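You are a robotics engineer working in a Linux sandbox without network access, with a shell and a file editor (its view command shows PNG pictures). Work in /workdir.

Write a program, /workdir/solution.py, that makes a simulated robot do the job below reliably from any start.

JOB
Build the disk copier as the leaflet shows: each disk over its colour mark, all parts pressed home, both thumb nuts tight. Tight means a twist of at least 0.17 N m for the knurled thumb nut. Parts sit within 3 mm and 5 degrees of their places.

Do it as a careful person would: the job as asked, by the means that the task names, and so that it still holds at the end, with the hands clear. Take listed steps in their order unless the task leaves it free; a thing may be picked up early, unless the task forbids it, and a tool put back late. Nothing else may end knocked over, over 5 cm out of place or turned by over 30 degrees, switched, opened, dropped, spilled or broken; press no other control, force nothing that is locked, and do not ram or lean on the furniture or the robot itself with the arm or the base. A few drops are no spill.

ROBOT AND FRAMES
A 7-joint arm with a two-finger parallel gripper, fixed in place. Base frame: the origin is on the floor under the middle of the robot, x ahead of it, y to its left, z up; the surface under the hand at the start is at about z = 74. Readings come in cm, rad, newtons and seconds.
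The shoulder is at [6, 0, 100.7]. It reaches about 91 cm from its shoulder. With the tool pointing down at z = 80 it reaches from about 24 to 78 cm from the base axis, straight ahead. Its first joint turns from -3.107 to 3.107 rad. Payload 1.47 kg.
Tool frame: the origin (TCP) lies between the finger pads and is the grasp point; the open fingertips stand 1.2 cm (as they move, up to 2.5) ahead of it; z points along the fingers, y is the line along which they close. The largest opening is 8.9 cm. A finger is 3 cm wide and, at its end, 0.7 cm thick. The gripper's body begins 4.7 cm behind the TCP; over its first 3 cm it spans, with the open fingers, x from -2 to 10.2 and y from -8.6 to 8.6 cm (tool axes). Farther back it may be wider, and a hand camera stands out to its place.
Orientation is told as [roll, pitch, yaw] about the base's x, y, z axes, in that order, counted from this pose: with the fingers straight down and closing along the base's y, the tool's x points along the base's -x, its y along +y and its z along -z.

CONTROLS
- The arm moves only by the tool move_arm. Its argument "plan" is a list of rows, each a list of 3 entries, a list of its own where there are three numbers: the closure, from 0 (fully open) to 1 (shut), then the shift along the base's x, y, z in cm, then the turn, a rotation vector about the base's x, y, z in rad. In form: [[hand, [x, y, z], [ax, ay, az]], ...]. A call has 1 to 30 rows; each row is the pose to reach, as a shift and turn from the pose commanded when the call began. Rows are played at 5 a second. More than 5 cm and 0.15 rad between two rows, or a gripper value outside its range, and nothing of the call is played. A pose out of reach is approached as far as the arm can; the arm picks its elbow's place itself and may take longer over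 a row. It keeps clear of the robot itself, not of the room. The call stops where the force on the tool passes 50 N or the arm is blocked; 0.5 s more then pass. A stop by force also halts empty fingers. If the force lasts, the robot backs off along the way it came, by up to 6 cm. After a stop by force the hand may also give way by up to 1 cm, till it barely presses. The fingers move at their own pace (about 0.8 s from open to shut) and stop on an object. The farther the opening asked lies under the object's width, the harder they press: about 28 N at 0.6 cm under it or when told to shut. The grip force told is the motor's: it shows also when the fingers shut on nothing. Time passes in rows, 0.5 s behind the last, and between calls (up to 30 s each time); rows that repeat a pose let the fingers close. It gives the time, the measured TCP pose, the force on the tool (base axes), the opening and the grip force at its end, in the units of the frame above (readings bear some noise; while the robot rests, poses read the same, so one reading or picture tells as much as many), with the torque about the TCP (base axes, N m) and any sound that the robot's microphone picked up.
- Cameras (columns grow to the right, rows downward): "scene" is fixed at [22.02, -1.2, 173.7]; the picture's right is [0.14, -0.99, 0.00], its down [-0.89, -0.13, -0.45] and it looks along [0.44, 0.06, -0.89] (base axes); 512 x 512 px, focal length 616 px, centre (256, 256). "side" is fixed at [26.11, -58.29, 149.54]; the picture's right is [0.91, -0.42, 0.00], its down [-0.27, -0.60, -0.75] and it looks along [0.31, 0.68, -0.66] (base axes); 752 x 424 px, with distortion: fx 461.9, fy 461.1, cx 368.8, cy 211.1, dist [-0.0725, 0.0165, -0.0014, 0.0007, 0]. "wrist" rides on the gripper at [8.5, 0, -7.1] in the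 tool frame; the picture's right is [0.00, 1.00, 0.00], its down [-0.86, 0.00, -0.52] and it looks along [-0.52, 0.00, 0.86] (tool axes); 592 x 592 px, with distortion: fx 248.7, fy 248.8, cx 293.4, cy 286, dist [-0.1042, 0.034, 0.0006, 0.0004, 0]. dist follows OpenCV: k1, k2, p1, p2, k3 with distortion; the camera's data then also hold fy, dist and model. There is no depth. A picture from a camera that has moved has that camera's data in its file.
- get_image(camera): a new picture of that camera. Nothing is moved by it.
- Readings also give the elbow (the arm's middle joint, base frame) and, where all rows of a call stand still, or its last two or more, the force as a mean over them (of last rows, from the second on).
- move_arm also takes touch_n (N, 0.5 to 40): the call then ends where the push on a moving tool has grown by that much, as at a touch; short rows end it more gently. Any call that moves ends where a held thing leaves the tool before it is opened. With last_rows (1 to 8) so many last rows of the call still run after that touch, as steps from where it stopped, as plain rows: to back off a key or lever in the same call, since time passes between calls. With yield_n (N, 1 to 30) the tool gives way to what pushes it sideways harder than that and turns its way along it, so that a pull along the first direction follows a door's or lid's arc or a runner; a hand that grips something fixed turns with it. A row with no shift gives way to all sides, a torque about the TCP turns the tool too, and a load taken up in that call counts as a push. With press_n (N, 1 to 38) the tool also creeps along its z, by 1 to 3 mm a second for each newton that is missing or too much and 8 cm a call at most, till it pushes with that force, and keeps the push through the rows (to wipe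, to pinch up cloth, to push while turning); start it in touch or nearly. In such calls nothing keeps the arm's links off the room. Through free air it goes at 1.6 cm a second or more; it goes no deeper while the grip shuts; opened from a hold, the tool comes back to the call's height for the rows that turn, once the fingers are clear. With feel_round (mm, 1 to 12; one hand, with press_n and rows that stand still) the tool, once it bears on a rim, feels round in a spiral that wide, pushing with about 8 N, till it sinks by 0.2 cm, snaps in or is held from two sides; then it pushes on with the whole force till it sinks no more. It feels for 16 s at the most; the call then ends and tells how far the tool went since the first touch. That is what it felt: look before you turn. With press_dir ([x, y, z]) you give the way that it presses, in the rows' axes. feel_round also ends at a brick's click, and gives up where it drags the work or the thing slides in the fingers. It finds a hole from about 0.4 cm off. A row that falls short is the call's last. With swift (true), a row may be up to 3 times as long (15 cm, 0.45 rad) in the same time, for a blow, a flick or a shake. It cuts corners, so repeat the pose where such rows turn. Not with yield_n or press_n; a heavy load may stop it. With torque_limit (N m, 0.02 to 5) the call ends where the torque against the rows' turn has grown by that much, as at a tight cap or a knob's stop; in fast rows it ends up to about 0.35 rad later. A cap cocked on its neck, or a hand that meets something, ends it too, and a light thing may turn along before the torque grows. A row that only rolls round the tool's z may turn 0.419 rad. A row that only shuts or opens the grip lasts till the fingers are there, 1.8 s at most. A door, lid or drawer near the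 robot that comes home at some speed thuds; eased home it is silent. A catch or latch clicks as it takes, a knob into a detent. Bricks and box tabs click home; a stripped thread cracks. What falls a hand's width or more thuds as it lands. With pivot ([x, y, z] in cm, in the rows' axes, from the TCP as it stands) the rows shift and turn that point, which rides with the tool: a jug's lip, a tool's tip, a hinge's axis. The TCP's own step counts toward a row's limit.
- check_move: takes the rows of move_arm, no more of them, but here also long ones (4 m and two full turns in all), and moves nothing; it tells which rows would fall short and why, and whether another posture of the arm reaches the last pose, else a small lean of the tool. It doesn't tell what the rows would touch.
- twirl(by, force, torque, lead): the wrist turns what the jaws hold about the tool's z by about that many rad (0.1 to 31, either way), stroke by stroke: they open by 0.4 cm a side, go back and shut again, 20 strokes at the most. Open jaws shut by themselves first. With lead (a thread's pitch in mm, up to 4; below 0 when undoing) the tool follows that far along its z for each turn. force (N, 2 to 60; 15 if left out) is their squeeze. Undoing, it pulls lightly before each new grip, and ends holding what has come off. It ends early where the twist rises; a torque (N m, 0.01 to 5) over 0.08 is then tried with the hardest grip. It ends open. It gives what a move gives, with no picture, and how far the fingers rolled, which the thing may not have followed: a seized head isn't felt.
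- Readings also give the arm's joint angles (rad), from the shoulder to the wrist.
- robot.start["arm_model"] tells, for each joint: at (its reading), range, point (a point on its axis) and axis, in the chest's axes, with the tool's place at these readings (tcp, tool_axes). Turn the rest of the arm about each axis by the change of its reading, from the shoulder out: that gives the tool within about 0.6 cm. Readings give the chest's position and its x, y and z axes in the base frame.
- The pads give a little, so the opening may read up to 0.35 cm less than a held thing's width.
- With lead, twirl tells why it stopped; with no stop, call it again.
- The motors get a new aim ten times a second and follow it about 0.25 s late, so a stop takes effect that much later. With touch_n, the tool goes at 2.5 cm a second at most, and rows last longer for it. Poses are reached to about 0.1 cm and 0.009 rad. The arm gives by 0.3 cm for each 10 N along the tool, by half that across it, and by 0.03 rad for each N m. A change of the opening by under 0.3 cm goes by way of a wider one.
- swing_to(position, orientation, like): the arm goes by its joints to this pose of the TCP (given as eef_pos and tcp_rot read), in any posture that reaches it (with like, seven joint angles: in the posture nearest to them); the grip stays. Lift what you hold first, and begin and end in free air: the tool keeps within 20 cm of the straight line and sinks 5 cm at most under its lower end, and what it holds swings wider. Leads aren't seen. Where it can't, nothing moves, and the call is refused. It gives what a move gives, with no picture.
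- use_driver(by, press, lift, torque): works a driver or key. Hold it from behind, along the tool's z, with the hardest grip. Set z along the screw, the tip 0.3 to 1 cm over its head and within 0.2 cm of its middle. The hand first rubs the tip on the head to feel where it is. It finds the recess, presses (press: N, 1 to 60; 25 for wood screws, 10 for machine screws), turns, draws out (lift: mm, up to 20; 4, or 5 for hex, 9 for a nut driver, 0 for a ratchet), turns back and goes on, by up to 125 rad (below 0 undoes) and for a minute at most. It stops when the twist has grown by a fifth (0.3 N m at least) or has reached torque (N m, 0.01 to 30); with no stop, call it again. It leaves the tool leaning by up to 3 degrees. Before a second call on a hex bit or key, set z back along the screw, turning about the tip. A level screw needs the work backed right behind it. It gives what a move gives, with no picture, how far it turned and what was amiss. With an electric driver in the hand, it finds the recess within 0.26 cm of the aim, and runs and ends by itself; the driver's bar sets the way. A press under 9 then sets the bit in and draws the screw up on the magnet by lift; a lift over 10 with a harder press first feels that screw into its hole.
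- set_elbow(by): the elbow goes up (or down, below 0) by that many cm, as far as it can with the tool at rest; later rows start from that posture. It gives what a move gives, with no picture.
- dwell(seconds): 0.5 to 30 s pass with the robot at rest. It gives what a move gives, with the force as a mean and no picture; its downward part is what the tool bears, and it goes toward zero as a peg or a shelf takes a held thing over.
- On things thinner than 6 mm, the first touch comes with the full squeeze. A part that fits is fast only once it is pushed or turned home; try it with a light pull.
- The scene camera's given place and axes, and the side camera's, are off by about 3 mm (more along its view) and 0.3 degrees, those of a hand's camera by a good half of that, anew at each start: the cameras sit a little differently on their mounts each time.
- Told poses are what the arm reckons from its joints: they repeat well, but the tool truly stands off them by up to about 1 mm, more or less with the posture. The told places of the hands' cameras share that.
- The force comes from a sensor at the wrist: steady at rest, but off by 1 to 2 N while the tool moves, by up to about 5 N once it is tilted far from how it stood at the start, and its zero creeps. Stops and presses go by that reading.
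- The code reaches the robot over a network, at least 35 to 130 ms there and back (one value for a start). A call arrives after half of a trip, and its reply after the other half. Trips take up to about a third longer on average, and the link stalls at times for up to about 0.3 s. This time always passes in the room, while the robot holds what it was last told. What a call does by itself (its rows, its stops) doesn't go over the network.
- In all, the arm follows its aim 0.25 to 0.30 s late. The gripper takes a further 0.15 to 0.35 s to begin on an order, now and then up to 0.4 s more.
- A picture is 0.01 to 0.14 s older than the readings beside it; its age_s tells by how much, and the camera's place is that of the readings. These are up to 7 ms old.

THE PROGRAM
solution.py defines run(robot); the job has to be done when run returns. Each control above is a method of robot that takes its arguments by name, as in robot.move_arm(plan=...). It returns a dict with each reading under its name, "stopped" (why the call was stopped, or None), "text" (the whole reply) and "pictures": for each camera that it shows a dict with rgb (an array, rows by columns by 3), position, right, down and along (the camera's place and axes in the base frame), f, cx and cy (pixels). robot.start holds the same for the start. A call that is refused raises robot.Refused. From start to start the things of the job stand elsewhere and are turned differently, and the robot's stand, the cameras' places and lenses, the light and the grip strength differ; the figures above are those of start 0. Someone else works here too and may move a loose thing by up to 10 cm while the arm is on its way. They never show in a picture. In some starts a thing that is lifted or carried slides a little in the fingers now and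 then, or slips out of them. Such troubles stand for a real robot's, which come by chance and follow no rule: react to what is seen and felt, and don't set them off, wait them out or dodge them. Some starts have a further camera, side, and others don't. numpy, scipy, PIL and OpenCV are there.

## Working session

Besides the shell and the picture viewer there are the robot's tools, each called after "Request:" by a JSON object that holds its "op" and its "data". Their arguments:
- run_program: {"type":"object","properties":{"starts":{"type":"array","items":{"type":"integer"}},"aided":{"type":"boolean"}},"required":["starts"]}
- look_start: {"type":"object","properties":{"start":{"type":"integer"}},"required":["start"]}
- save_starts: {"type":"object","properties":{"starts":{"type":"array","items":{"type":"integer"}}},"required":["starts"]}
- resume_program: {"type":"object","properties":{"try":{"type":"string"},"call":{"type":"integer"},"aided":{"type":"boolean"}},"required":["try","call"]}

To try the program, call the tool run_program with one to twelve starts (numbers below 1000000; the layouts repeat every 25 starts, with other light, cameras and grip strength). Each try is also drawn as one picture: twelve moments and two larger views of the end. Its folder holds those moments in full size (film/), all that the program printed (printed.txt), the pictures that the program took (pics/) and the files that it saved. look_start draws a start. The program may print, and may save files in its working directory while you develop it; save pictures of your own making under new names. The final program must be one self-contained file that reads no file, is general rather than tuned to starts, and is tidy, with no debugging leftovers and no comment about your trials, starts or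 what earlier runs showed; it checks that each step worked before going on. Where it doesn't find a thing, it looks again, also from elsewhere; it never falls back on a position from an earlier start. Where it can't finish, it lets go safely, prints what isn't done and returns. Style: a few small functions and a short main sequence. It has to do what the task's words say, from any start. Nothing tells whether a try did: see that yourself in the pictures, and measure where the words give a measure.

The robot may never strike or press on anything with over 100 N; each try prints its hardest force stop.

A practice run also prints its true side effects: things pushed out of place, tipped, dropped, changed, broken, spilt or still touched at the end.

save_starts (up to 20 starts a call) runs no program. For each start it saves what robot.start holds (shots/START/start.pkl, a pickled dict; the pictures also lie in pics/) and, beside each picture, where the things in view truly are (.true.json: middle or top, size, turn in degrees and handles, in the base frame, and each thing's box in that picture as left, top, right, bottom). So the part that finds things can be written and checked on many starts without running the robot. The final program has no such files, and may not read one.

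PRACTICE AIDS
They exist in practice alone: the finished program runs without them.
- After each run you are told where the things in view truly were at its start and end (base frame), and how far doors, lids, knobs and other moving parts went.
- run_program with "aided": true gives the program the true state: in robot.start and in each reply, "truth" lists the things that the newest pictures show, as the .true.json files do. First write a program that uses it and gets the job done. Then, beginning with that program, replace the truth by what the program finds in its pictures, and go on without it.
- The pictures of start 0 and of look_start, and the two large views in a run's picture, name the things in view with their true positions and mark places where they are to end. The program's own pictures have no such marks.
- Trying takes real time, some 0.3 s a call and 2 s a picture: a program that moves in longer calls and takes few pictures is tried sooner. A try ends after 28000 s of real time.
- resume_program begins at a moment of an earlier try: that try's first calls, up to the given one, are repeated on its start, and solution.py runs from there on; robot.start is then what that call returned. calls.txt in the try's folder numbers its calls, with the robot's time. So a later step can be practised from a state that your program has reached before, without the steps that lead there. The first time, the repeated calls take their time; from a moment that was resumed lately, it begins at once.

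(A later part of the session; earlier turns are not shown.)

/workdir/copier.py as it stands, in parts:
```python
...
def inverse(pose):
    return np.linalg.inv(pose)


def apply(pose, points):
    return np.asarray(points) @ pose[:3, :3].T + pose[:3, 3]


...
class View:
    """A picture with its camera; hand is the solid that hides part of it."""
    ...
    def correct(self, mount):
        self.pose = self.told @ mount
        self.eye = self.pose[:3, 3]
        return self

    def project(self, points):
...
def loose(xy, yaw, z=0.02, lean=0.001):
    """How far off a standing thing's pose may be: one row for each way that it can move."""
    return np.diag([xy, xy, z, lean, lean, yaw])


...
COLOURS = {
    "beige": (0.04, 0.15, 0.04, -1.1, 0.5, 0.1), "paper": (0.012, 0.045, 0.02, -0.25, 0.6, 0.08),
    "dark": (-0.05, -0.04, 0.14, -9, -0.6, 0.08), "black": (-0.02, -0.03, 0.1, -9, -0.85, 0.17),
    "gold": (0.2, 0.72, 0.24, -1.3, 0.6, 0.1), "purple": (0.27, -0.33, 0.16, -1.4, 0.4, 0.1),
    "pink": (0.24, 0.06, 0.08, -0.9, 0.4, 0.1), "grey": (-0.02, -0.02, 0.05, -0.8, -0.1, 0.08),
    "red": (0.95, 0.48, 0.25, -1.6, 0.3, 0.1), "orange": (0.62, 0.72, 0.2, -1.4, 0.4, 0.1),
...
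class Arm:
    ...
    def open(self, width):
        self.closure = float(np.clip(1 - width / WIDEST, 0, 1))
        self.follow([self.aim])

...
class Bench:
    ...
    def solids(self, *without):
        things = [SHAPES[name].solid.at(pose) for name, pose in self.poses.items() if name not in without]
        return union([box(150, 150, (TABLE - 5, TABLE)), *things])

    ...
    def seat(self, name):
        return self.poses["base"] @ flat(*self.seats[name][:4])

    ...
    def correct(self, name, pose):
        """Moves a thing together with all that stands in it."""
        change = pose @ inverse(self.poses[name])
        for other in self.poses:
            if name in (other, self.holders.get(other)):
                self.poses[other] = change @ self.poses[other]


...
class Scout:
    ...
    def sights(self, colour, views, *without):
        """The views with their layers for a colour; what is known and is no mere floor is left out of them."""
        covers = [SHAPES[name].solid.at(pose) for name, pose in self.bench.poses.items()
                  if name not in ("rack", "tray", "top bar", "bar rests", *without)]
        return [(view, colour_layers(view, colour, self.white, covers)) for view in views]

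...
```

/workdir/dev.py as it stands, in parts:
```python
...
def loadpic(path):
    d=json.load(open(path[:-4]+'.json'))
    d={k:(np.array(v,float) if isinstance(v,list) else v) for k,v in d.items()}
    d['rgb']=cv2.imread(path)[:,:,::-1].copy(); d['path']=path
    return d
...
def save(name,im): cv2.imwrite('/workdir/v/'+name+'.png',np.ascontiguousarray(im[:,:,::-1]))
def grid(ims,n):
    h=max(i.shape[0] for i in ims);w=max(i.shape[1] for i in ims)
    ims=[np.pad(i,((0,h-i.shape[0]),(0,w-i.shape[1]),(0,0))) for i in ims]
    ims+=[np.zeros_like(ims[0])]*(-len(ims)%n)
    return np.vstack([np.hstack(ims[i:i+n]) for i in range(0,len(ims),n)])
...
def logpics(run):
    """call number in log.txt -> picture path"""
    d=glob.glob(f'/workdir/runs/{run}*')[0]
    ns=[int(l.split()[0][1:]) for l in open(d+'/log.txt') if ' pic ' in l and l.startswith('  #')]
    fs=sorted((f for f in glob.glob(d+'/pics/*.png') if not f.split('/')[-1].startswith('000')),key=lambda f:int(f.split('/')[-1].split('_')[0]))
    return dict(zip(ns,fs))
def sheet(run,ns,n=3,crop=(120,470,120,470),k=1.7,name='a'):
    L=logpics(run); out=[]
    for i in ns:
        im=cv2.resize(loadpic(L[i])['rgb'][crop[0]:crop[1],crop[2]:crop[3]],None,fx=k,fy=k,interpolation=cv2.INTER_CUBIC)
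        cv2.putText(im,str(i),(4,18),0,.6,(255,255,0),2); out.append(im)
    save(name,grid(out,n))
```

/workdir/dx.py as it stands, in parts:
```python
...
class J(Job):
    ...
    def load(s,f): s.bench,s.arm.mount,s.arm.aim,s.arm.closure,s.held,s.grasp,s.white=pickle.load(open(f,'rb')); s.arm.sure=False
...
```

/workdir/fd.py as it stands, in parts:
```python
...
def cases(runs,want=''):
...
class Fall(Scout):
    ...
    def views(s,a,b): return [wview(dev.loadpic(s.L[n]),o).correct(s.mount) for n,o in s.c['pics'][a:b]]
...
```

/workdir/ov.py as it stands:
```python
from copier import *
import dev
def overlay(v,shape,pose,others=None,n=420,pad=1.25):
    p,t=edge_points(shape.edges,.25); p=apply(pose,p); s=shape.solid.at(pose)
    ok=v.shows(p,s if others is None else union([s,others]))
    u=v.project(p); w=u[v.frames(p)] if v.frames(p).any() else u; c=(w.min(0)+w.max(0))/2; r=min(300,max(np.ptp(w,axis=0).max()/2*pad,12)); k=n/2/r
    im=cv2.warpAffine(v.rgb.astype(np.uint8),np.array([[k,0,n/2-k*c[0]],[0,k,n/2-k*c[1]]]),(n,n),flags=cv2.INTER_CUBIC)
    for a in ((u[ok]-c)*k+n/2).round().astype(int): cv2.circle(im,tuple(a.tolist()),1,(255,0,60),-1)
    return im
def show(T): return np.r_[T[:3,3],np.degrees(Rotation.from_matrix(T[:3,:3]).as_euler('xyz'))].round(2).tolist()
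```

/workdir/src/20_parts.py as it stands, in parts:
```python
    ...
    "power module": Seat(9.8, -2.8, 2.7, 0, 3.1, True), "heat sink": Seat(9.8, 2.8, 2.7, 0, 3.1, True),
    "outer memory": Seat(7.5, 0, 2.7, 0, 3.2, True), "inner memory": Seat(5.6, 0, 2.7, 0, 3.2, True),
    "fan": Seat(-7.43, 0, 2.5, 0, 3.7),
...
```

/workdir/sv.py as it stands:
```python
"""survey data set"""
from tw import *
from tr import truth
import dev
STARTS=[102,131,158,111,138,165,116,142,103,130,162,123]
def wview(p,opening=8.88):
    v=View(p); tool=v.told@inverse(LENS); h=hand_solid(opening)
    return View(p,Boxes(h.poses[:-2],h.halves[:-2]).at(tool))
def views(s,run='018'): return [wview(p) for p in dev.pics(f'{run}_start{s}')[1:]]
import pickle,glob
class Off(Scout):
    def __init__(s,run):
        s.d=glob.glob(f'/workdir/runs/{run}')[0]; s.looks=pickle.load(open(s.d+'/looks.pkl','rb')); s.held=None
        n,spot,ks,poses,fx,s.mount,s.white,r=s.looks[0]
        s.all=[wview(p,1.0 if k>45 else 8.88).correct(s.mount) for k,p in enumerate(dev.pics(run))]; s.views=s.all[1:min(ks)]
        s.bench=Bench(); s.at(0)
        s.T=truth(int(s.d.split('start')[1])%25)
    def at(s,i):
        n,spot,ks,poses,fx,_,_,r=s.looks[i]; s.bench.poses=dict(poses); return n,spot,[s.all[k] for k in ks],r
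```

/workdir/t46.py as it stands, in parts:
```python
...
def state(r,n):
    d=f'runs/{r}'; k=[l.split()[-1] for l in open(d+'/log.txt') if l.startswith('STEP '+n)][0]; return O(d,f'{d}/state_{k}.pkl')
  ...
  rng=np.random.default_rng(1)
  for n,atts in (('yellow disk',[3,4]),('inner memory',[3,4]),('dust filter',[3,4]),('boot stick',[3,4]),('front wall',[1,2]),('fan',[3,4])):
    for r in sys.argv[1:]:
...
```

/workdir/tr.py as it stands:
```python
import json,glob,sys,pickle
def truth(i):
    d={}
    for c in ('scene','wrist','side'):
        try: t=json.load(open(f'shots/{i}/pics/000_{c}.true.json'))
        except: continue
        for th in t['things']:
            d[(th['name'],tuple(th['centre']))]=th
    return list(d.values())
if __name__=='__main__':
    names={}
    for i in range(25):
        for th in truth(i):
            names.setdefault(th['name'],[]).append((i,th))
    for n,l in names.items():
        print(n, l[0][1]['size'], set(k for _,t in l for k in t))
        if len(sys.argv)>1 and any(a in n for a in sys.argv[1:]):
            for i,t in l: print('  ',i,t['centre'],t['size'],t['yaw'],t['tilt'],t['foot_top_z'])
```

```bash
cd /workdir && cat dv.py dev.py drops.py | head -150
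```

```text
"""dev: logging robot proxy"""
import sys,time,numpy as np
STD=('time_s','eef_pos','tcp_rot','contact_force','ft_torque','opening','grasp_force','joint angles','elbow','chest position','chest axes','mean force')
class Log:
    def __init__(s,robot):
        s.r=robot; s.start=robot.start; s.Refused=robot.Refused; s.n=0; s.f=open('log.txt','w'); s.truth=robot.start.get('truth')
    def hook(s,t): pass
    def say(s,*a): print(*a,file=s.f,flush=True)
    def __getattr__(s,name):
        def call(**kw):
            r=getattr(s.r,name)(**kw); s.n+=1
            if r.get('truth'): s.truth=r['truth']; s.hook(s.truth)
            if name=='get_image': s.say(f'  #{s.n} pic',kw['camera']); return r
            extra=[l for l in r['text'].split('\n') if l.strip() and l.split(':')[0] not in STD and not l.startswith('joints allow')]
            k={a:b for a,b in kw.items() if a not in('plan','position','orientation','like')}
            if 'plan' in kw: k['n']=len(kw['plan']); k['d']=np.round(kw['plan'][-1][1],2).tolist()
            s.say(f'  #{s.n}',name,k,'t',r.get('time_s'),r.get('eef_pos'),'F',r.get('contact_force'),'M',r.get('ft_torque'),'o',r.get('opening'),r.get('grasp_force'),*(['J',r.get('joint angles')] if name!='move_arm' or k.get('n',0)>12 and 'touch_n' not in k else []),*[e[:260].replace('the force on the tool changed by as much as was asked; the commanded pose now lies on','touch')[:(28 if 'changed by as much' in e and 'touch_n' in kw else 400)] for e in extra])
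            return r
        return call
"""dev helpers: pictures, projection, triangulation"""
import numpy as np, cv2, json, glob
from scipy.spatial.transform import Rotation as Rot
from scipy.optimize import least_squares
np.set_printoptions(precision=3,suppress=True,linewidth=160)
def loadpic(path):
    d=json.load(open(path[:-4]+'.json'))
    d={k:(np.array(v,float) if isinstance(v,list) else v) for k,v in d.items()}
    d['rgb']=cv2.imread(path)[:,:,::-1].copy(); d['path']=path
    return d
def axes(p):
    u,_,vt=np.linalg.svd(np.array([p['right'],p['down'],p['along']])); return u@vt
def KD(p): return np.array([[p['f'],0,p['cx']],[0,p.get('fy',p['f']),p['cy']],[0,0,1]]),np.array(p.get('dist',np.zeros(5)),float)
def proj(p,X):
    c=(np.asarray(X,float)-p['position'])@axes(p).T
    x,y=c[...,0]/c[...,2],c[...,1]/c[...,2]; K,(k1,k2,p1,p2,k3)=KD(p); r=x*x+y*y
    g=1+r*(k1+r*(k2+r*k3))
    return np.stack([K[0,0]*(x*g+2*p1*x*y+p2*(r+2*x*x))+K[0,2],K[1,1]*(y*g+p1*(r+2*y*y)+2*p2*x*y)+K[1,2]],-1)
def ray(p,uv):
    K,D=KD(p)
    n=cv2.undistortPointsIter(np.asarray(uv,float).reshape(-1,1,2),K,D,None,None,(3,50,1e-9)).reshape(-1,2)
    d=np.c_[n,np.ones(len(n))]@axes(p); return d/np.linalg.norm(d,axis=1)[:,None]
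def onz(p,uv,z):
    d=ray(p,uv); return p['position']+d*((z-p['position'][2])/d[:,2])[:,None]
def tri(ps,uvs):
    A=np.zeros((3,3));b=np.zeros(3)
    for p,uv in zip(ps,uvs):
        d=ray(p,uv)[0];M=np.eye(3)-np.outer(d,d);A+=M;b+=M@p['position']
    return np.linalg.solve(A,b)
def rect(p,o,ex,ey,xr,yr,s):
    """plane picture; x right, y up; s px per cm"""
    xs=np.arange(xr[0],xr[1],1/s); ys=np.arange(yr[1],yr[0],-1/s)
    X=np.asarray(o,float)+xs[None,:,None]*np.asarray(ex,float)+ys[:,None,None]*np.asarray(ey,float)
    uv=proj(p,X).astype(np.float32)
    return cv2.remap(p['rgb'],uv[...,0],uv[...,1],cv2.INTER_CUBIC)
def ticks(im,xr,yr,s,step=1):
    im=np.ascontiguousarray(im)
    for x in np.arange(np.ceil(xr[0]/step)*step,xr[1],step):
        u=int(round((x-xr[0])*s)); cv2.putText(im,f'{x:g}',(u+2,12),0,0.4,(255,0,255),1)
        for y in np.arange(np.ceil(yr[0]/step)*step,yr[1],step):
            v=int(round((yr[1]-y)*s)); cv2.drawMarker(im,(u,v),(255,0,255),0,5,1)
    for y in np.arange(np.ceil(yr[0]/step)*step,yr[1],step):
        cv2.putText(im,f'{y:g}',(2,int(round((yr[1]-y)*s))-2),0,0.4,(255,0,255),1)
    return im
def save(name,im): cv2.imwrite('/workdir/v/'+name+'.png',np.ascontiguousarray(im[:,:,::-1]))
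def grid(ims,n):
    h=max(i.shape[0] for i in ims);w=max(i.shape[1] for i in ims)
    ims=[np.pad(i,((0,h-i.shape[0]),(0,w-i.shape[1]),(0,0))) for i in ims]
    ims+=[np.zeros_like(ims[0])]*(-len(ims)%n)
    return np.vstack([np.hstack(ims[i:i+n]) for i in range(0,len(ims),n)])
def pics(run,cam='wrist'): return [loadpic(f) for f in sorted(glob.glob(f'/workdir/runs/{run}*/pics/*_{cam}.png'),key=lambda f:int(f.split('/')[-1].split('_')[0]))]
def logpics(run):
    """call number in log.txt -> picture path"""
    d=glob.glob(f'/workdir/runs/{run}*')[0]
    ns=[int(l.split()[0][1:]) for l in open(d+'/log.txt') if ' pic ' in l and l.startswith('  #')]
    fs=sorted((f for f in glob.glob(d+'/pics/*.png') if not f.split('/')[-1].startswith('000')),key=lambda f:int(f.split('/')[-1].split('_')[0]))
    return dict(zip(ns,fs))
def sheet(run,ns,n=3,crop=(120,470,120,470),k=1.7,name='a'):
    L=logpics(run); out=[]
    for i in ns:
        im=cv2.resize(loadpic(L[i])['rgb'][crop[0]:crop[1],crop[2]:crop[3]],None,fx=k,fy=k,interpolation=cv2.INTER_CUBIC)
        cv2.putText(im,str(i),(4,18),0,.6,(255,255,0),2); out.append(im)
    save(name,grid(out,n))
import sys; sys.path.insert(0,'/workdir')
from dx import *
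import warnings; warnings.simplefilter('ignore')
class D(J):
    todrop=set()
    def pick(s,n,plan):
        J.pick(s,n,plan)
        if n in s.todrop:
            s.todrop.discard(n); a=s.arm; k=int(s.rng.integers(1,4)); c=1-(a.opening+0.5)/WIDEST
            rows=[[a.closure if i<k else c,[0,0,min(4.5*(i+1),18.0)],[0,0,0]] for i in range(7)]
            top=raised(s.linkage,a.aim,a.aim[2,3]+18)
            for r in rows: r[1][0],r[1][1]=[float(x) for x in (top-a.aim)[:2,3]*max(0,r[1][2]-9)/18]
            s.say('DROP',n,k); stopped=a.read(s.R.move_arm(plan=rows)); a.aim=a.pose; a.sure=False
            s.R.move_arm(plan=[[1.0,[0,0,0],[0,0,0]]]*3); a.open(0); a.aim=a.pose
            raise Trouble('dev drop')
    def find_parts(s,views):
        if s.now in LOOSE: J.find_parts(s,views)
    def look_again(s,n):
        s.now=n; J.look_again(s,n); s.say('FOUND',n,show(s.bench.poses[n]),s.bench.holders[n],*s.true(n,s.bench.poses[n]))
def make(A,B,attempts=3):
  def main(R,say):
    n=start_no(); j=D(R); j.rng=np.random.default_rng(n+SEED); j.fresh(f'023_start{n}'); copier.ATTEMPTS=attempts
    plain,dropped=(A if n in (327,333,335,346) else B)
    j.todrop=set(dropped)
    for name in SEATS:
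        if name in plain+dropped:
            try: j.install(name); say('RESULT',name,'ok'); print(name,'ok')
            except Trouble as t:
                say('RESULT',name,'FAILED'); print(name,'FAILED')
                try: j.let_go()
                except Trouble: pass
  return runner(main)
SEED=0
```

```bash
cd /workdir && python3 - <<'E'
from dev import *
L=logpics('027_start510'); ks=[k for k in L if 350<k<460]; print(ks)
E
sed -n 475,500p runs/027_start510/log.txt | cut -c1-160
```

```text
[351, 354, 362, 364, 369, 372, 378, 382, 384, 390, 393, 402, 404, 409, 412, 418, 422, 424, 429, 432, 438, 442, 444, 449, 452, 458]
STEP fan call 358
PLAN fan 1.84 6.0 [0.03, 0.0, 5.13, 0.0, -7.5, -180.0] 0 cpu 1.4
  #359 move_arm {'n': 9, 'd': [-4.58, -14.04, 9.79]} t 908.6 [44.77, -7.86, 94.21] F [-0.5, -0.2, 0.1] M [0.02, -0.1, 0.0] o 0.81 0.1
  #360 swing_to {} t 909.5 [44.78, -7.83, 94.07] F [-0.4, -0.2, 0.4] M [0.02, -0.07, 0.0] o 0.81 0.1 J [-0.246, -0.169, -0.012, 2.293, 0.127, 1.084, 1.037]
  #361 move_arm {'n': 3, 'd': [0.0, 0.0, 0.0]} t 911.7 [44.78, -7.83, 94.08] F [-0.3, -0.3, 0.3] M [0.03, -0.07, 0.0] o 6.75 0.1
  #362 pic wrist
refit fan [0.02, -0.02, -0.0, -0.0, -0.0, -0.32] 0.61 271 T [-0.02, 0.03, 0.01] yaw -0.0 tilt 0
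  #363 move_arm {'n': 6, 'd': [-0.02, -0.03, -10.53]} t 913.7 [44.67, -7.88, 83.55] F [-0.3, -0.2, 0.1] M [0.03, -0.07, 0.0] o 6.75 0.1
  #364 pic wrist
refit fan [-0.04, -0.01, -0.01, 0.0, 0.0, 0.1] 0.63 271 T [0.0, -0.01, 0.02] yaw -0.1 tilt 0
refit fan [0.0, 0.01, -0.01, 0.0, -0.01, -0.01] 0.59 513 T [-0.01, -0.0, 0.03] yaw -0.1 tilt 0
  #365 move_arm {'touch_n': 6, 'n': 7, 'd': [-0.02, 0.04, -4.46]} t 916.7 [44.66, -7.81, 79.13] F [-0.5, -0.1, 0.2] M [0.0, -0.1, 0.0] o 6.75 0.0
  #366 move_arm {'n': 3, 'd': [0.0, 0.0, 0.0]} t 918.8 [44.67, -7.82, 79.16] F [-0.5, -0.1, 0.1] M [0.01, -0.09, 0.0] o 5.99 21.0
  #367 move_arm {'n': 6, 'd': [0.0, 0.0, 2.5]} t 920.6 [44.67, -7.84, 81.6] F [-0.4, 0.0, -0.5] M [-0.01, -0.09, 0.0] o 5.99 20.5
  #368 move_arm {'n': 15, 'd': [-8.36, 13.05, 14.99]} t 924.1 [36.31, 5.24, 96.58] F [-0.5, -0.1, -0.2] M [0.01, -0.09, 0.02] o 5.99 20.9 J [0.061, -0.443, 0.08
  #369 pic wrist
inhand same [0.6, 0.59, 0.64]  T [0.02, -0.05, 0.01] yaw -0.2 tilt 0
refit base [0.07, 0.01, 0.0, -0.0, 0.0, -0.02] 0.9 388 T [-0.12, -0.0, -0.05] yaw -0.3 tilt 0
  #370 move_arm {'n': 6, 'd': [0.07, 0.02, -10.2]} t 926.4 [36.36, 5.28, 86.37] F [-0.1, 0.0, -0.4] M [-0.01, -0.03, 0.02] o 5.99 20.7
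  #371 move_arm {'touch_n': 6, 'n': 7, 'd': [-0.0, -0.0, -2.0]} t 928.4 [36.41, 5.3, 84.37] F [-0.2, -0.1, 0.0] M [0.02, -0.06, 0.01] o 5.99 20.8
  #372 pic wrist
inhand same [0.53, 0.53, 0.6]  T [0.0, 0.01, 0.12] yaw -0.3 tilt 0
refit base [-0.02, -0.02, 0.0, -0.0, 0.0, 0.01] 0.9 286 T [-0.1, 0.02, -0.05] yaw -0.3 tilt 0
  #373 move_arm {'touch_n': 6, 'n': 3, 'd': [-0.02, -0.02, 0.0]} t 930.1 [36.42, 5.3, 84.38] F [-0.3, -0.2, -0.2] M [0.02, -0.07, 0.02] o 5.99 20.7
  #374 move_arm {'touch_n': 4, 'n': 11, 'd': [-0.0, -0.0, -2.2]} t 932.9 [36.41, 5.25, 82.16] F [-0.2, -0.3, -0.5] M [0.06, -0.09, 0.02] o 5.99 21.0
  #375 move_arm {'touch_n': 5, 'n': 10, 'd': [0.0, 0.0, -1.06]} t 934.9 [36.43, 5.26, 81.65] F [-0.7, 0.1, 0.5] M [-0.03, -0.09, 0.02] o 5.99 21.0 stopped in ro
```

```bash
cd /workdir && cat > t64.py <<'E'
from t46 import *
import dev
o=state('027_start510','fan'); mount=pickle.load(open('runs/027_start510/state_358.pkl','rb'))[1]
L=dev.logpics('027_start510'); out=[]
for k in (351,369,372,378,390,393,409,412,429,432):
    p=dev.loadpic(L[k]); v=View(p).correct(mount)
    c=v.project(apply(o.bench.seat('outer memory'),1.5*Z)); c=np.clip(c.astype(int),60,531)
    im=cv2.resize(p['rgb'][c[1]-60:c[1]+60,c[0]-60:c[0]+60],None,fx=2.6,fy=2.6,interpolation=cv2.INTER_CUBIC)
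    im=(255*(im/255)**0.6).astype(np.uint8); cv2.putText(im,str(k),(4,18),0,.6,(255,255,0),2); out.append(im)
    if k>358:
        print(k,[ (n,round(m.share,2),m.count,show(inverse(o.bench.seat(n))@m.pose)) for n in ('outer memory','inner memory') for m in [fit(SHAPES[n],o.bench.seat(n),[v],o.bench.solids(n),loose(0.05,0.01,0.4,0.005))]])
dev.save('a',dev.grid(out,5))
E
python3 t64.py
```

```text
369 [('outer memory', 0.53, 25, [0.02, -0.0, 0.29, -0.0, -0.01, 0.02]), ('inner memory', 0.7, 222, [0.04, 0.01, 0.1, 0.01, -0.06, -0.14])]
372 [('outer memory', 0.0, 0, [0.0, 0.0, -0.0, -0.0, 0.0, -0.0]), ('inner memory', 0.0, 0, [0.0, 0.0, 0.0, -0.0, 0.0, -0.0])]
378 [('outer memory', 0.0, 0, [0.0, 0.0, -0.0, -0.0, 0.0, -0.0]), ('inner memory', 0.0, 0, [0.0, 0.0, 0.0, -0.0, 0.0, -0.0])]
390 [('outer memory', 0.0, 0, [0.0, 0.0, -0.0, -0.0, 0.0, -0.0]), ('inner memory', 0.0, 0, [0.0, 0.0, 0.0, -0.0, 0.0, -0.0])]
393 [('outer memory', 0.0, 0, [0.0, 0.0, -0.0, -0.0, 0.0, -0.0]), ('inner memory', 0.0, 0, [0.0, 0.0, 0.0, -0.0, 0.0, -0.0])]
409 [('outer memory', 0.0, 0, [0.0, 0.0, -0.0, -0.0, 0.0, -0.0]), ('inner memory', 0.6, 165, [0.05, 0.01, 0.41, -0.0, -0.05, -0.04])]
412 [('outer memory', 0.0, 0, [0.0, 0.0, -0.0, -0.0, 0.0, -0.0]), ('inner memory', 0.0, 0, [0.0, 0.0, 0.0, -0.0, 0.0, -0.0])]
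429 [('outer memory', 0.51, 260, [0.02, 0.03, 0.03, -0.01, 0.0, 0.09]), ('inner memory', 0.67, 238, [-0.04, 0.01, -0.13, 0.0, 0.03, 0.02])]
432 [('outer memory', 0.68, 248, [-0.01, -0.04, 0.16, 0.01, -0.0, -0.06]), ('inner memory', 0.66, 224, [0.04, -0.01, 0.0, -0.01, 0.02, 0.06])]
```

View /workdir/v/a.png

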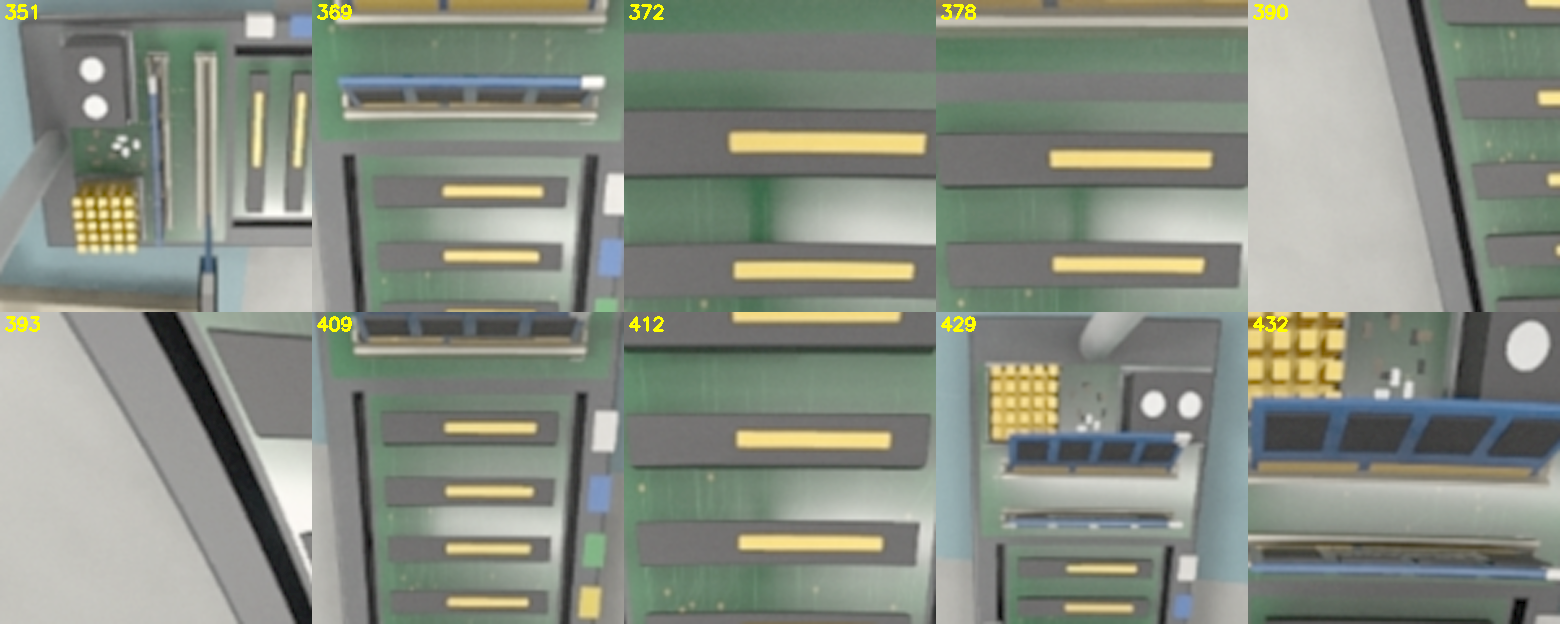

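```bash
cd /workdir && ls runs/027_start510/film; cat runs/027_start510/printed.txt; python3 - <<'E'
from dev import *
L=logpics('027_start510'); ks=[k for k in L if k>425]; print(ks)
sheet('027_start510',[429,432,438,449,452,458],3,crop=(0,592,0,592),k=0.9)
E
```

```text
00_0s.png
01_37s.png
02_99s.png
03_160s.png
04_296s.png
05_466s.png
06_769s.png
07_1054s.png
08_1379s.png
09_1660s.png
10_1937s.png
11_2197s.png
/workdir/copier.py:1575: UserWarning: Gimbal lock detected. Setting third angle to zero since it is not possible to uniquely determine all angles.
  plan = self.plan(name, grasps_of(name), shift(0, 0, sag) @ goals, drawbacks, 3)
Trouble with the power module: the power module is not where it was.
Trouble with the right nut: the fingers did not get the right nut.
The copier is built, and both nuts are tight.
[429, 432, 438, 442, 444, 449, 452, 458, 462, 464, 470, 473, 483, 485, 490, 493, 510, 512, 517, 520, 530, 532, 537, 540, 550, 552, 557, 560, 570, 572, 577, 580, 589, 591, 596, 599, 605, 609, 611, 616, 619, 651, 655, 657, 666, 670, 674, 676, 682, 685, 691, 698, 700, 707, 711, 715, 717, 722, 726, 730, 732, 740, 744, 750, 755, 762, 768, 775, 778, 781, 787, 791, 794, 797, 800, 807, 809, 816, 820, 827, 829, 835, 838, 869]
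```

View /workdir/v/a.png

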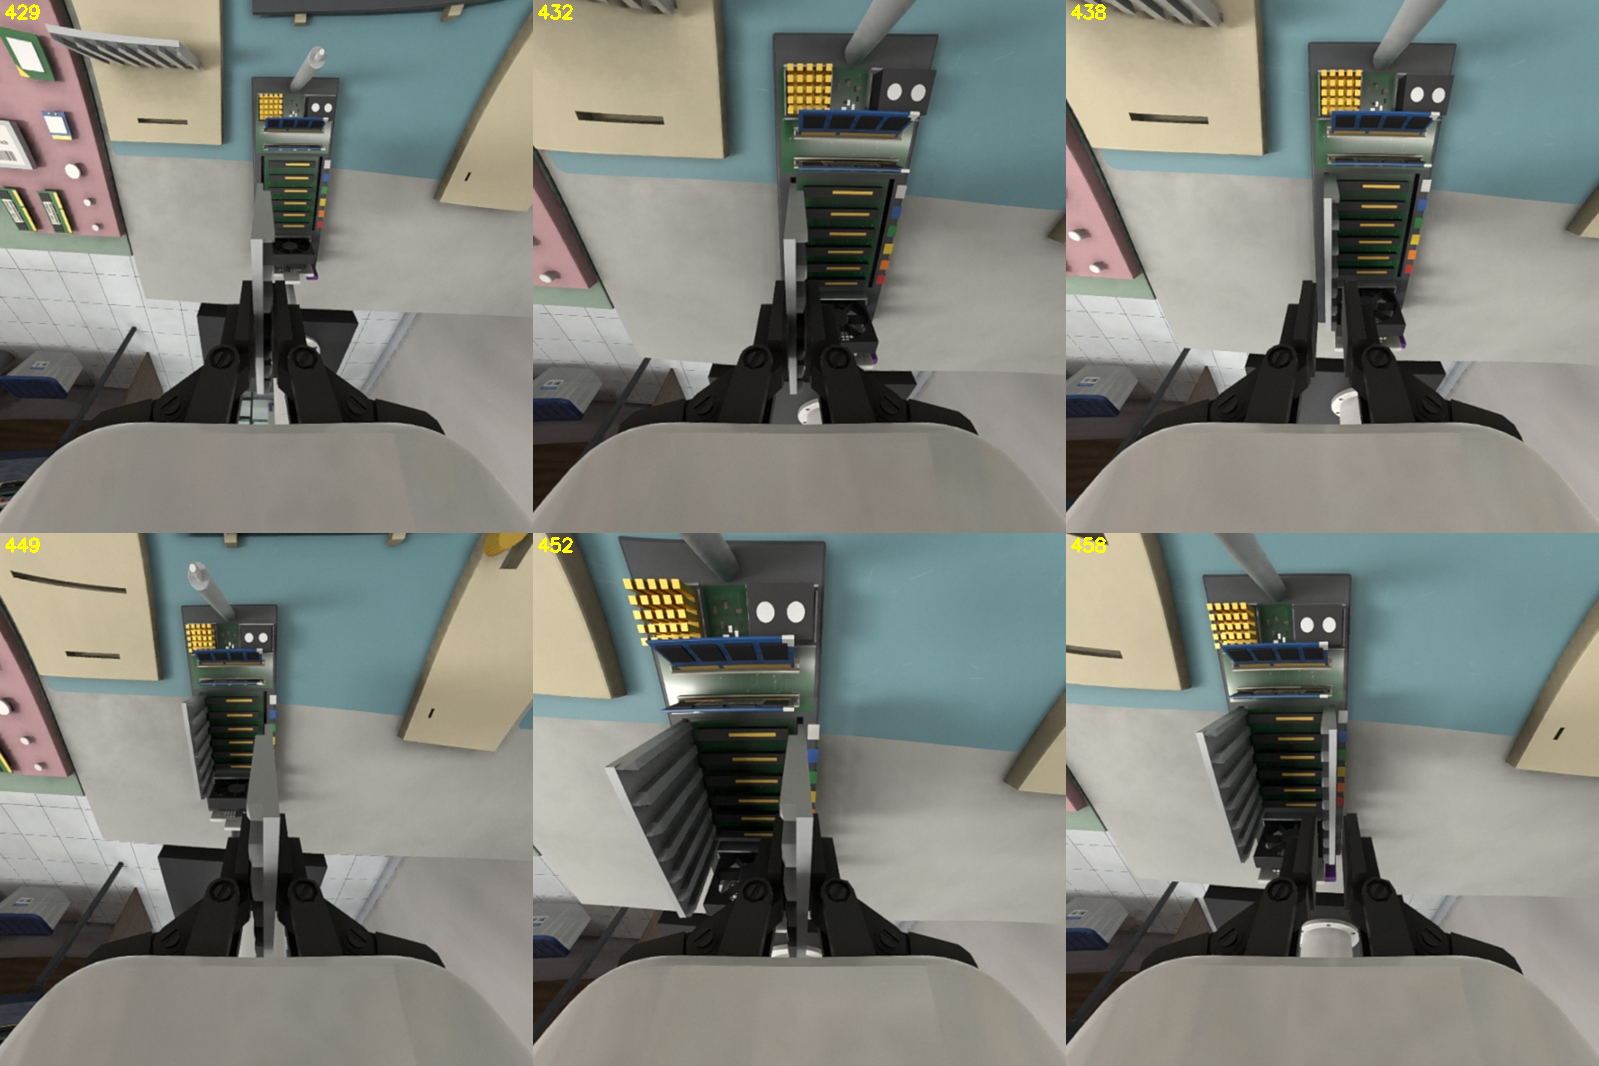

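View /workdir/runs/027_start510/film.png

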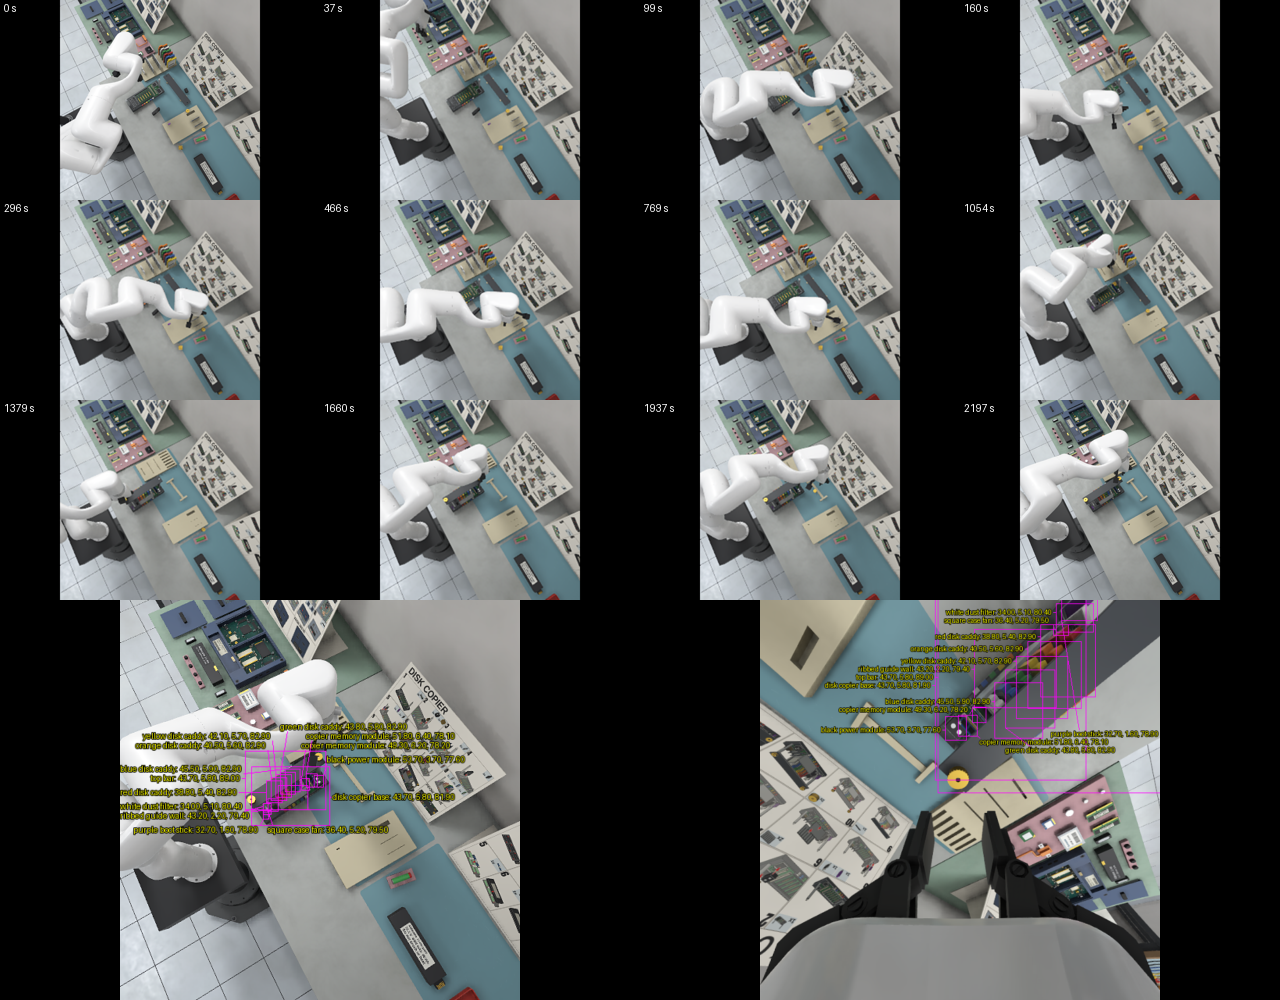

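```bash
cd /workdir && cat t61.py t62.py fd.py; python3 - <<'E'
from tr import truth
for t in truth(0):
    if 'wall' in t['name']: print(t)
E
grep -h " o 8\.[0-9]* " runs/027_start50*/log.txt | sed 's/.* o \(8\.[0-9]*\) .*/\1/' | sort | uniq -c
```

```text
from fd import *
for r,n,pose in (('027_start524','front wall',None),('026_start407','back wall',None)):
    c=cases([r],'wall')[0]; f=Fall(c); V=f.views(0,14); print(r,len(V),f.white,f.bench.poses.keys())
    spot=np.array([52.8,22.7,76.6]) if '524' in r else None
    if spot is None:
        print(open(f'runs/{r}/printed.txt').read()); print([l for l in open(f'runs/{r}/log.txt') if l.startswith('locate back')][:3], show(f.bench.poses['rack']))
    S=f.sights('grey',V); out=[]
    for v,l in S[:12]:
        im=v.rgb.copy(); im[...,0]=np.maximum(im[...,0],255*l[...,0]); out.append(cv2.resize(im,None,fx=.6,fy=.6))
    dev.save('a' if '524' in r else 'b',dev.grid(out,4))
from fd import *
import glob
def feat(v,white,pts,others):
    s=v.shows(pts,others)
    if s.sum()<4: return None
    rgb=sample(cv2.GaussianBlur(np.float32(v.rgb),None,0.8)/np.float32(white),v.project(pts[s])); r,g,b=rgb.T; level=(r+g+b)/3+0.045
    return np.median([(r-g)/level,((r+g)/2-b)/level,np.log(level-0.035)],axis=1)
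for r in sorted(glob.glob('runs/02[367]_*')):
    r=r[5:]; f=min(glob.glob(f'runs/{r}/state_*.pkl'),key=lambda f:int(f.split('_')[-1][:-4])); bench,mount,_,_,_,_,white=pickle.load(open(f,'rb'))
    L=dev.logpics(r); V=[wview(dev.loadpic(L[k]),8.88).correct(mount) for k in sorted(L)[:18]]; sol=bench.solids()
    w=bench.poses['front wall']; face=apply(w,[(x,0.22,z) for x in np.linspace(-4,4,5) for z in (5,6,7,8)]); wb=bench.poses['back wall']; face=np.r_[face,apply(wb,[(x,0.22,z) for x in np.linspace(-4,4,5) for z in (5,6,7,8)])]
    top=apply(w,[(x,0,8.82) for x in np.linspace(-4,4,9)])
    table=apply(bench.middle(),[(x,-19,0.05) for x in np.linspace(-25,25,20)])
    o=[]
    for p in (face,top,table):
        F=np.array([x for x in (feat(v,white,p,sol) for v in V) if x is not None]).reshape(-1,3); o.append(np.r_[np.median(F,0),F[:,2].min(),F[:,2].max()].round(3) if len(F) else None)
    print(r,*o)
for r,c in (('027_start524',[52.8,22.7,76.62]),('026_start407',[61.9,12.9,76.62])):
    f=Fall(cases([r],'wall')[0]); V=f.views(0,14)
    for v in V: 
        x=feat(v,f.white,c+np.array([(a,b,0) for a in (-3,0,3) for b in (-3,0,3)]),f.bench.solids())
        if x is not None: print(r,x)
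"""data set: fallen parts"""
from sv import *
from ov import show,overlay
import re,warnings; warnings.simplefilter('ignore')
def cases(runs,want=''):
    out=[]
    for r in runs:
        lines=open(f'runs/{r}/log.txt').read().split('\n'); op=8.88; cur=None
        for l in lines:
            m=re.search(r' o ([0-9.]+) ',l)
            if m and l.startswith('  #'): op=float(m.group(1))
            if l.startswith('AGAIN'):
                cur=dict(run=r,name=l[6:].split(' call')[0],call=int(l.split()[-1]),pics=[],T=None,stage=0); out.append(cur)
            elif cur is not None:
                if ' pic ' in l and l.startswith('  #'): cur['pics'].append((int(l.split()[0][1:]),op))
                if l.startswith(('locate','FOUND')) and cur['name'] in l and ' T [' in l:
                    p=eval(re.findall(r'\[[^\]]*,[^\]]*\]',l)[0]); d=eval(re.search(r' T (\[[^\]]*\])',l).group(1))
                    pose=shift(p[:3])@turn(Rotation.from_euler('xyz',np.radians(p[3:])).as_rotvec())
                    cur['T']=(apply(pose,middle_of(SHAPES[cur['name']]))+d,int(re.search(r'tilt (\d+)',l).group(1)))
                if l.startswith(('FOUND','PRINT','RESULT')): cur=None
    return [c for c in out if want in c['name']]
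class Fall(Scout):
    def __init__(s,c):
        s.c=c; s.held=None; s.bench,s.mount,aim,_,_,_,s.white=pickle.load(open(f"runs/{c['run']}/state_{c['call']}.pkl",'rb'))
        s.L=dev.logpics(c['run']); s.bench.forget(c['name'])
    def views(s,a,b): return [wview(dev.loadpic(s.L[n]),o).correct(s.mount) for n,o in s.c['pics'][a:b]]
DISKRUNS=[f'024_start{s}' for s in (327,333,335,346)]; THIN=[f'024_start{s}' for s in (326,328,343,348)]
{'name': 'ribbed guide wall', 'centre': [61.1, 26.7, 78.8], 'size': [10.4, 0.8, 8.8], 'yaw': -88.0, 'tilt': 1, 'foot_top_z': [74.4, 83.2], 'box': [345, 158, 367, 203]}
{'name': 'ribbed guide wall', 'centre': [55.6, 26.6, 78.8], 'size': [10.4, 0.8, 8.8], 'yaw': -88.0, 'tilt': 1, 'foot_top_z': [74.4, 83.2], 'box': [326, 163, 346, 210]}
    102 8.87
    296 8.88
     94 8.89
```

```bash
cd /workdir && cat > t61.py <<'E'
from fd import *
import copier
copier.COLOURS['grey']=eval(sys.argv[1])
out=[]
for r in ('027_start524','026_start407'):
    c=cases([r],'wall')[0]; f=Fall(c); V=f.views(0,14); print(r,len(V),f.white,c['name'])
    S=f.sights('grey',V)
    for v,l in [S[k] for k in (0,1,2,6,7,8)]:
        im=v.rgb.copy(); im[...,0]=np.maximum(im[...,0],255*l[...,0]); im[...,2]=im[...,2]*(1-l[...,0]); out.append(cv2.resize(im[:450],None,fx=.65,fy=.65))
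dev.save('a',dev.grid(out,4))
E
python3 t61.py "(-0.022,-0.042,0.015,-0.45,0.5,0.08)"
```

```text
Traceback (most recent call last):
  File "/workdir/t61.py", line 3, in <module>
    copier.COLOURS['grey']=eval(sys.argv[1])
                                ^^^
NameError: name 'sys' is not defined. Did you forget to import 'sys'?
```

View /workdir/v/a.png

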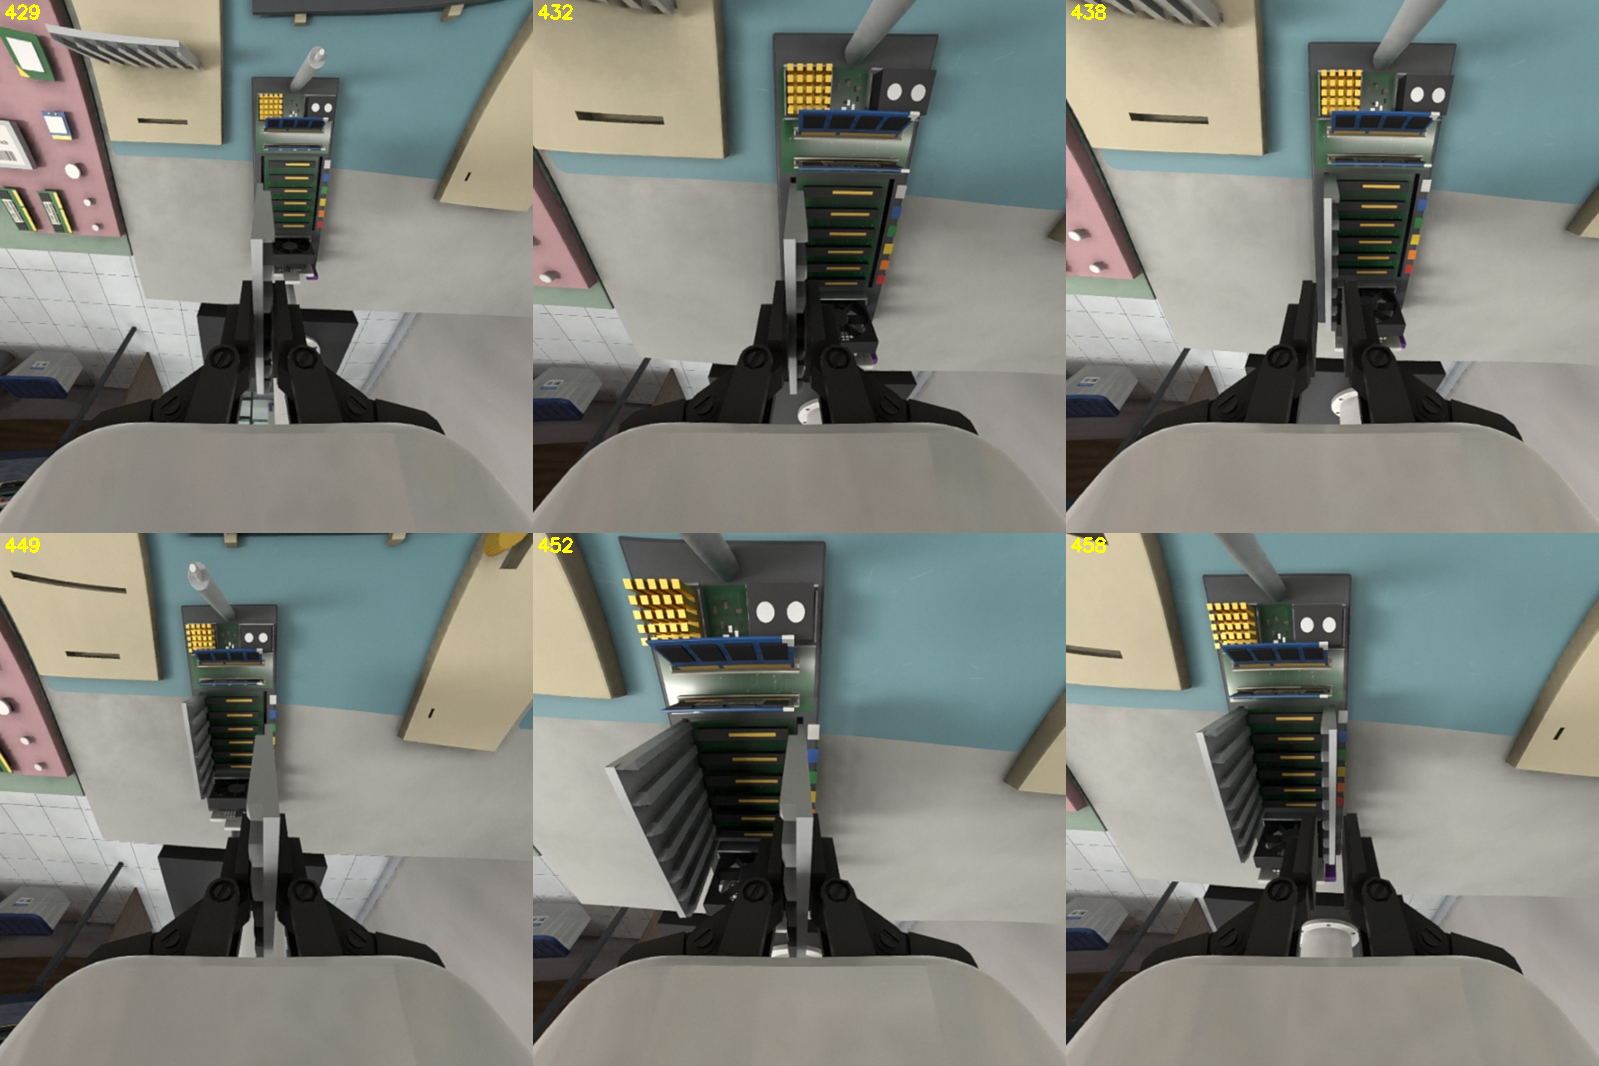

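```bash
cd /workdir && sed -i 's/^import copier/import copier,sys/' t61.py && python3 t61.py "(-0.022,-0.042,0.015,-0.45,0.5,0.08)"
```

```text
027_start524 14 [172.085 173.442 165.473] front wall
026_start407 14 [168.887 172.074 169.039] back wall
```

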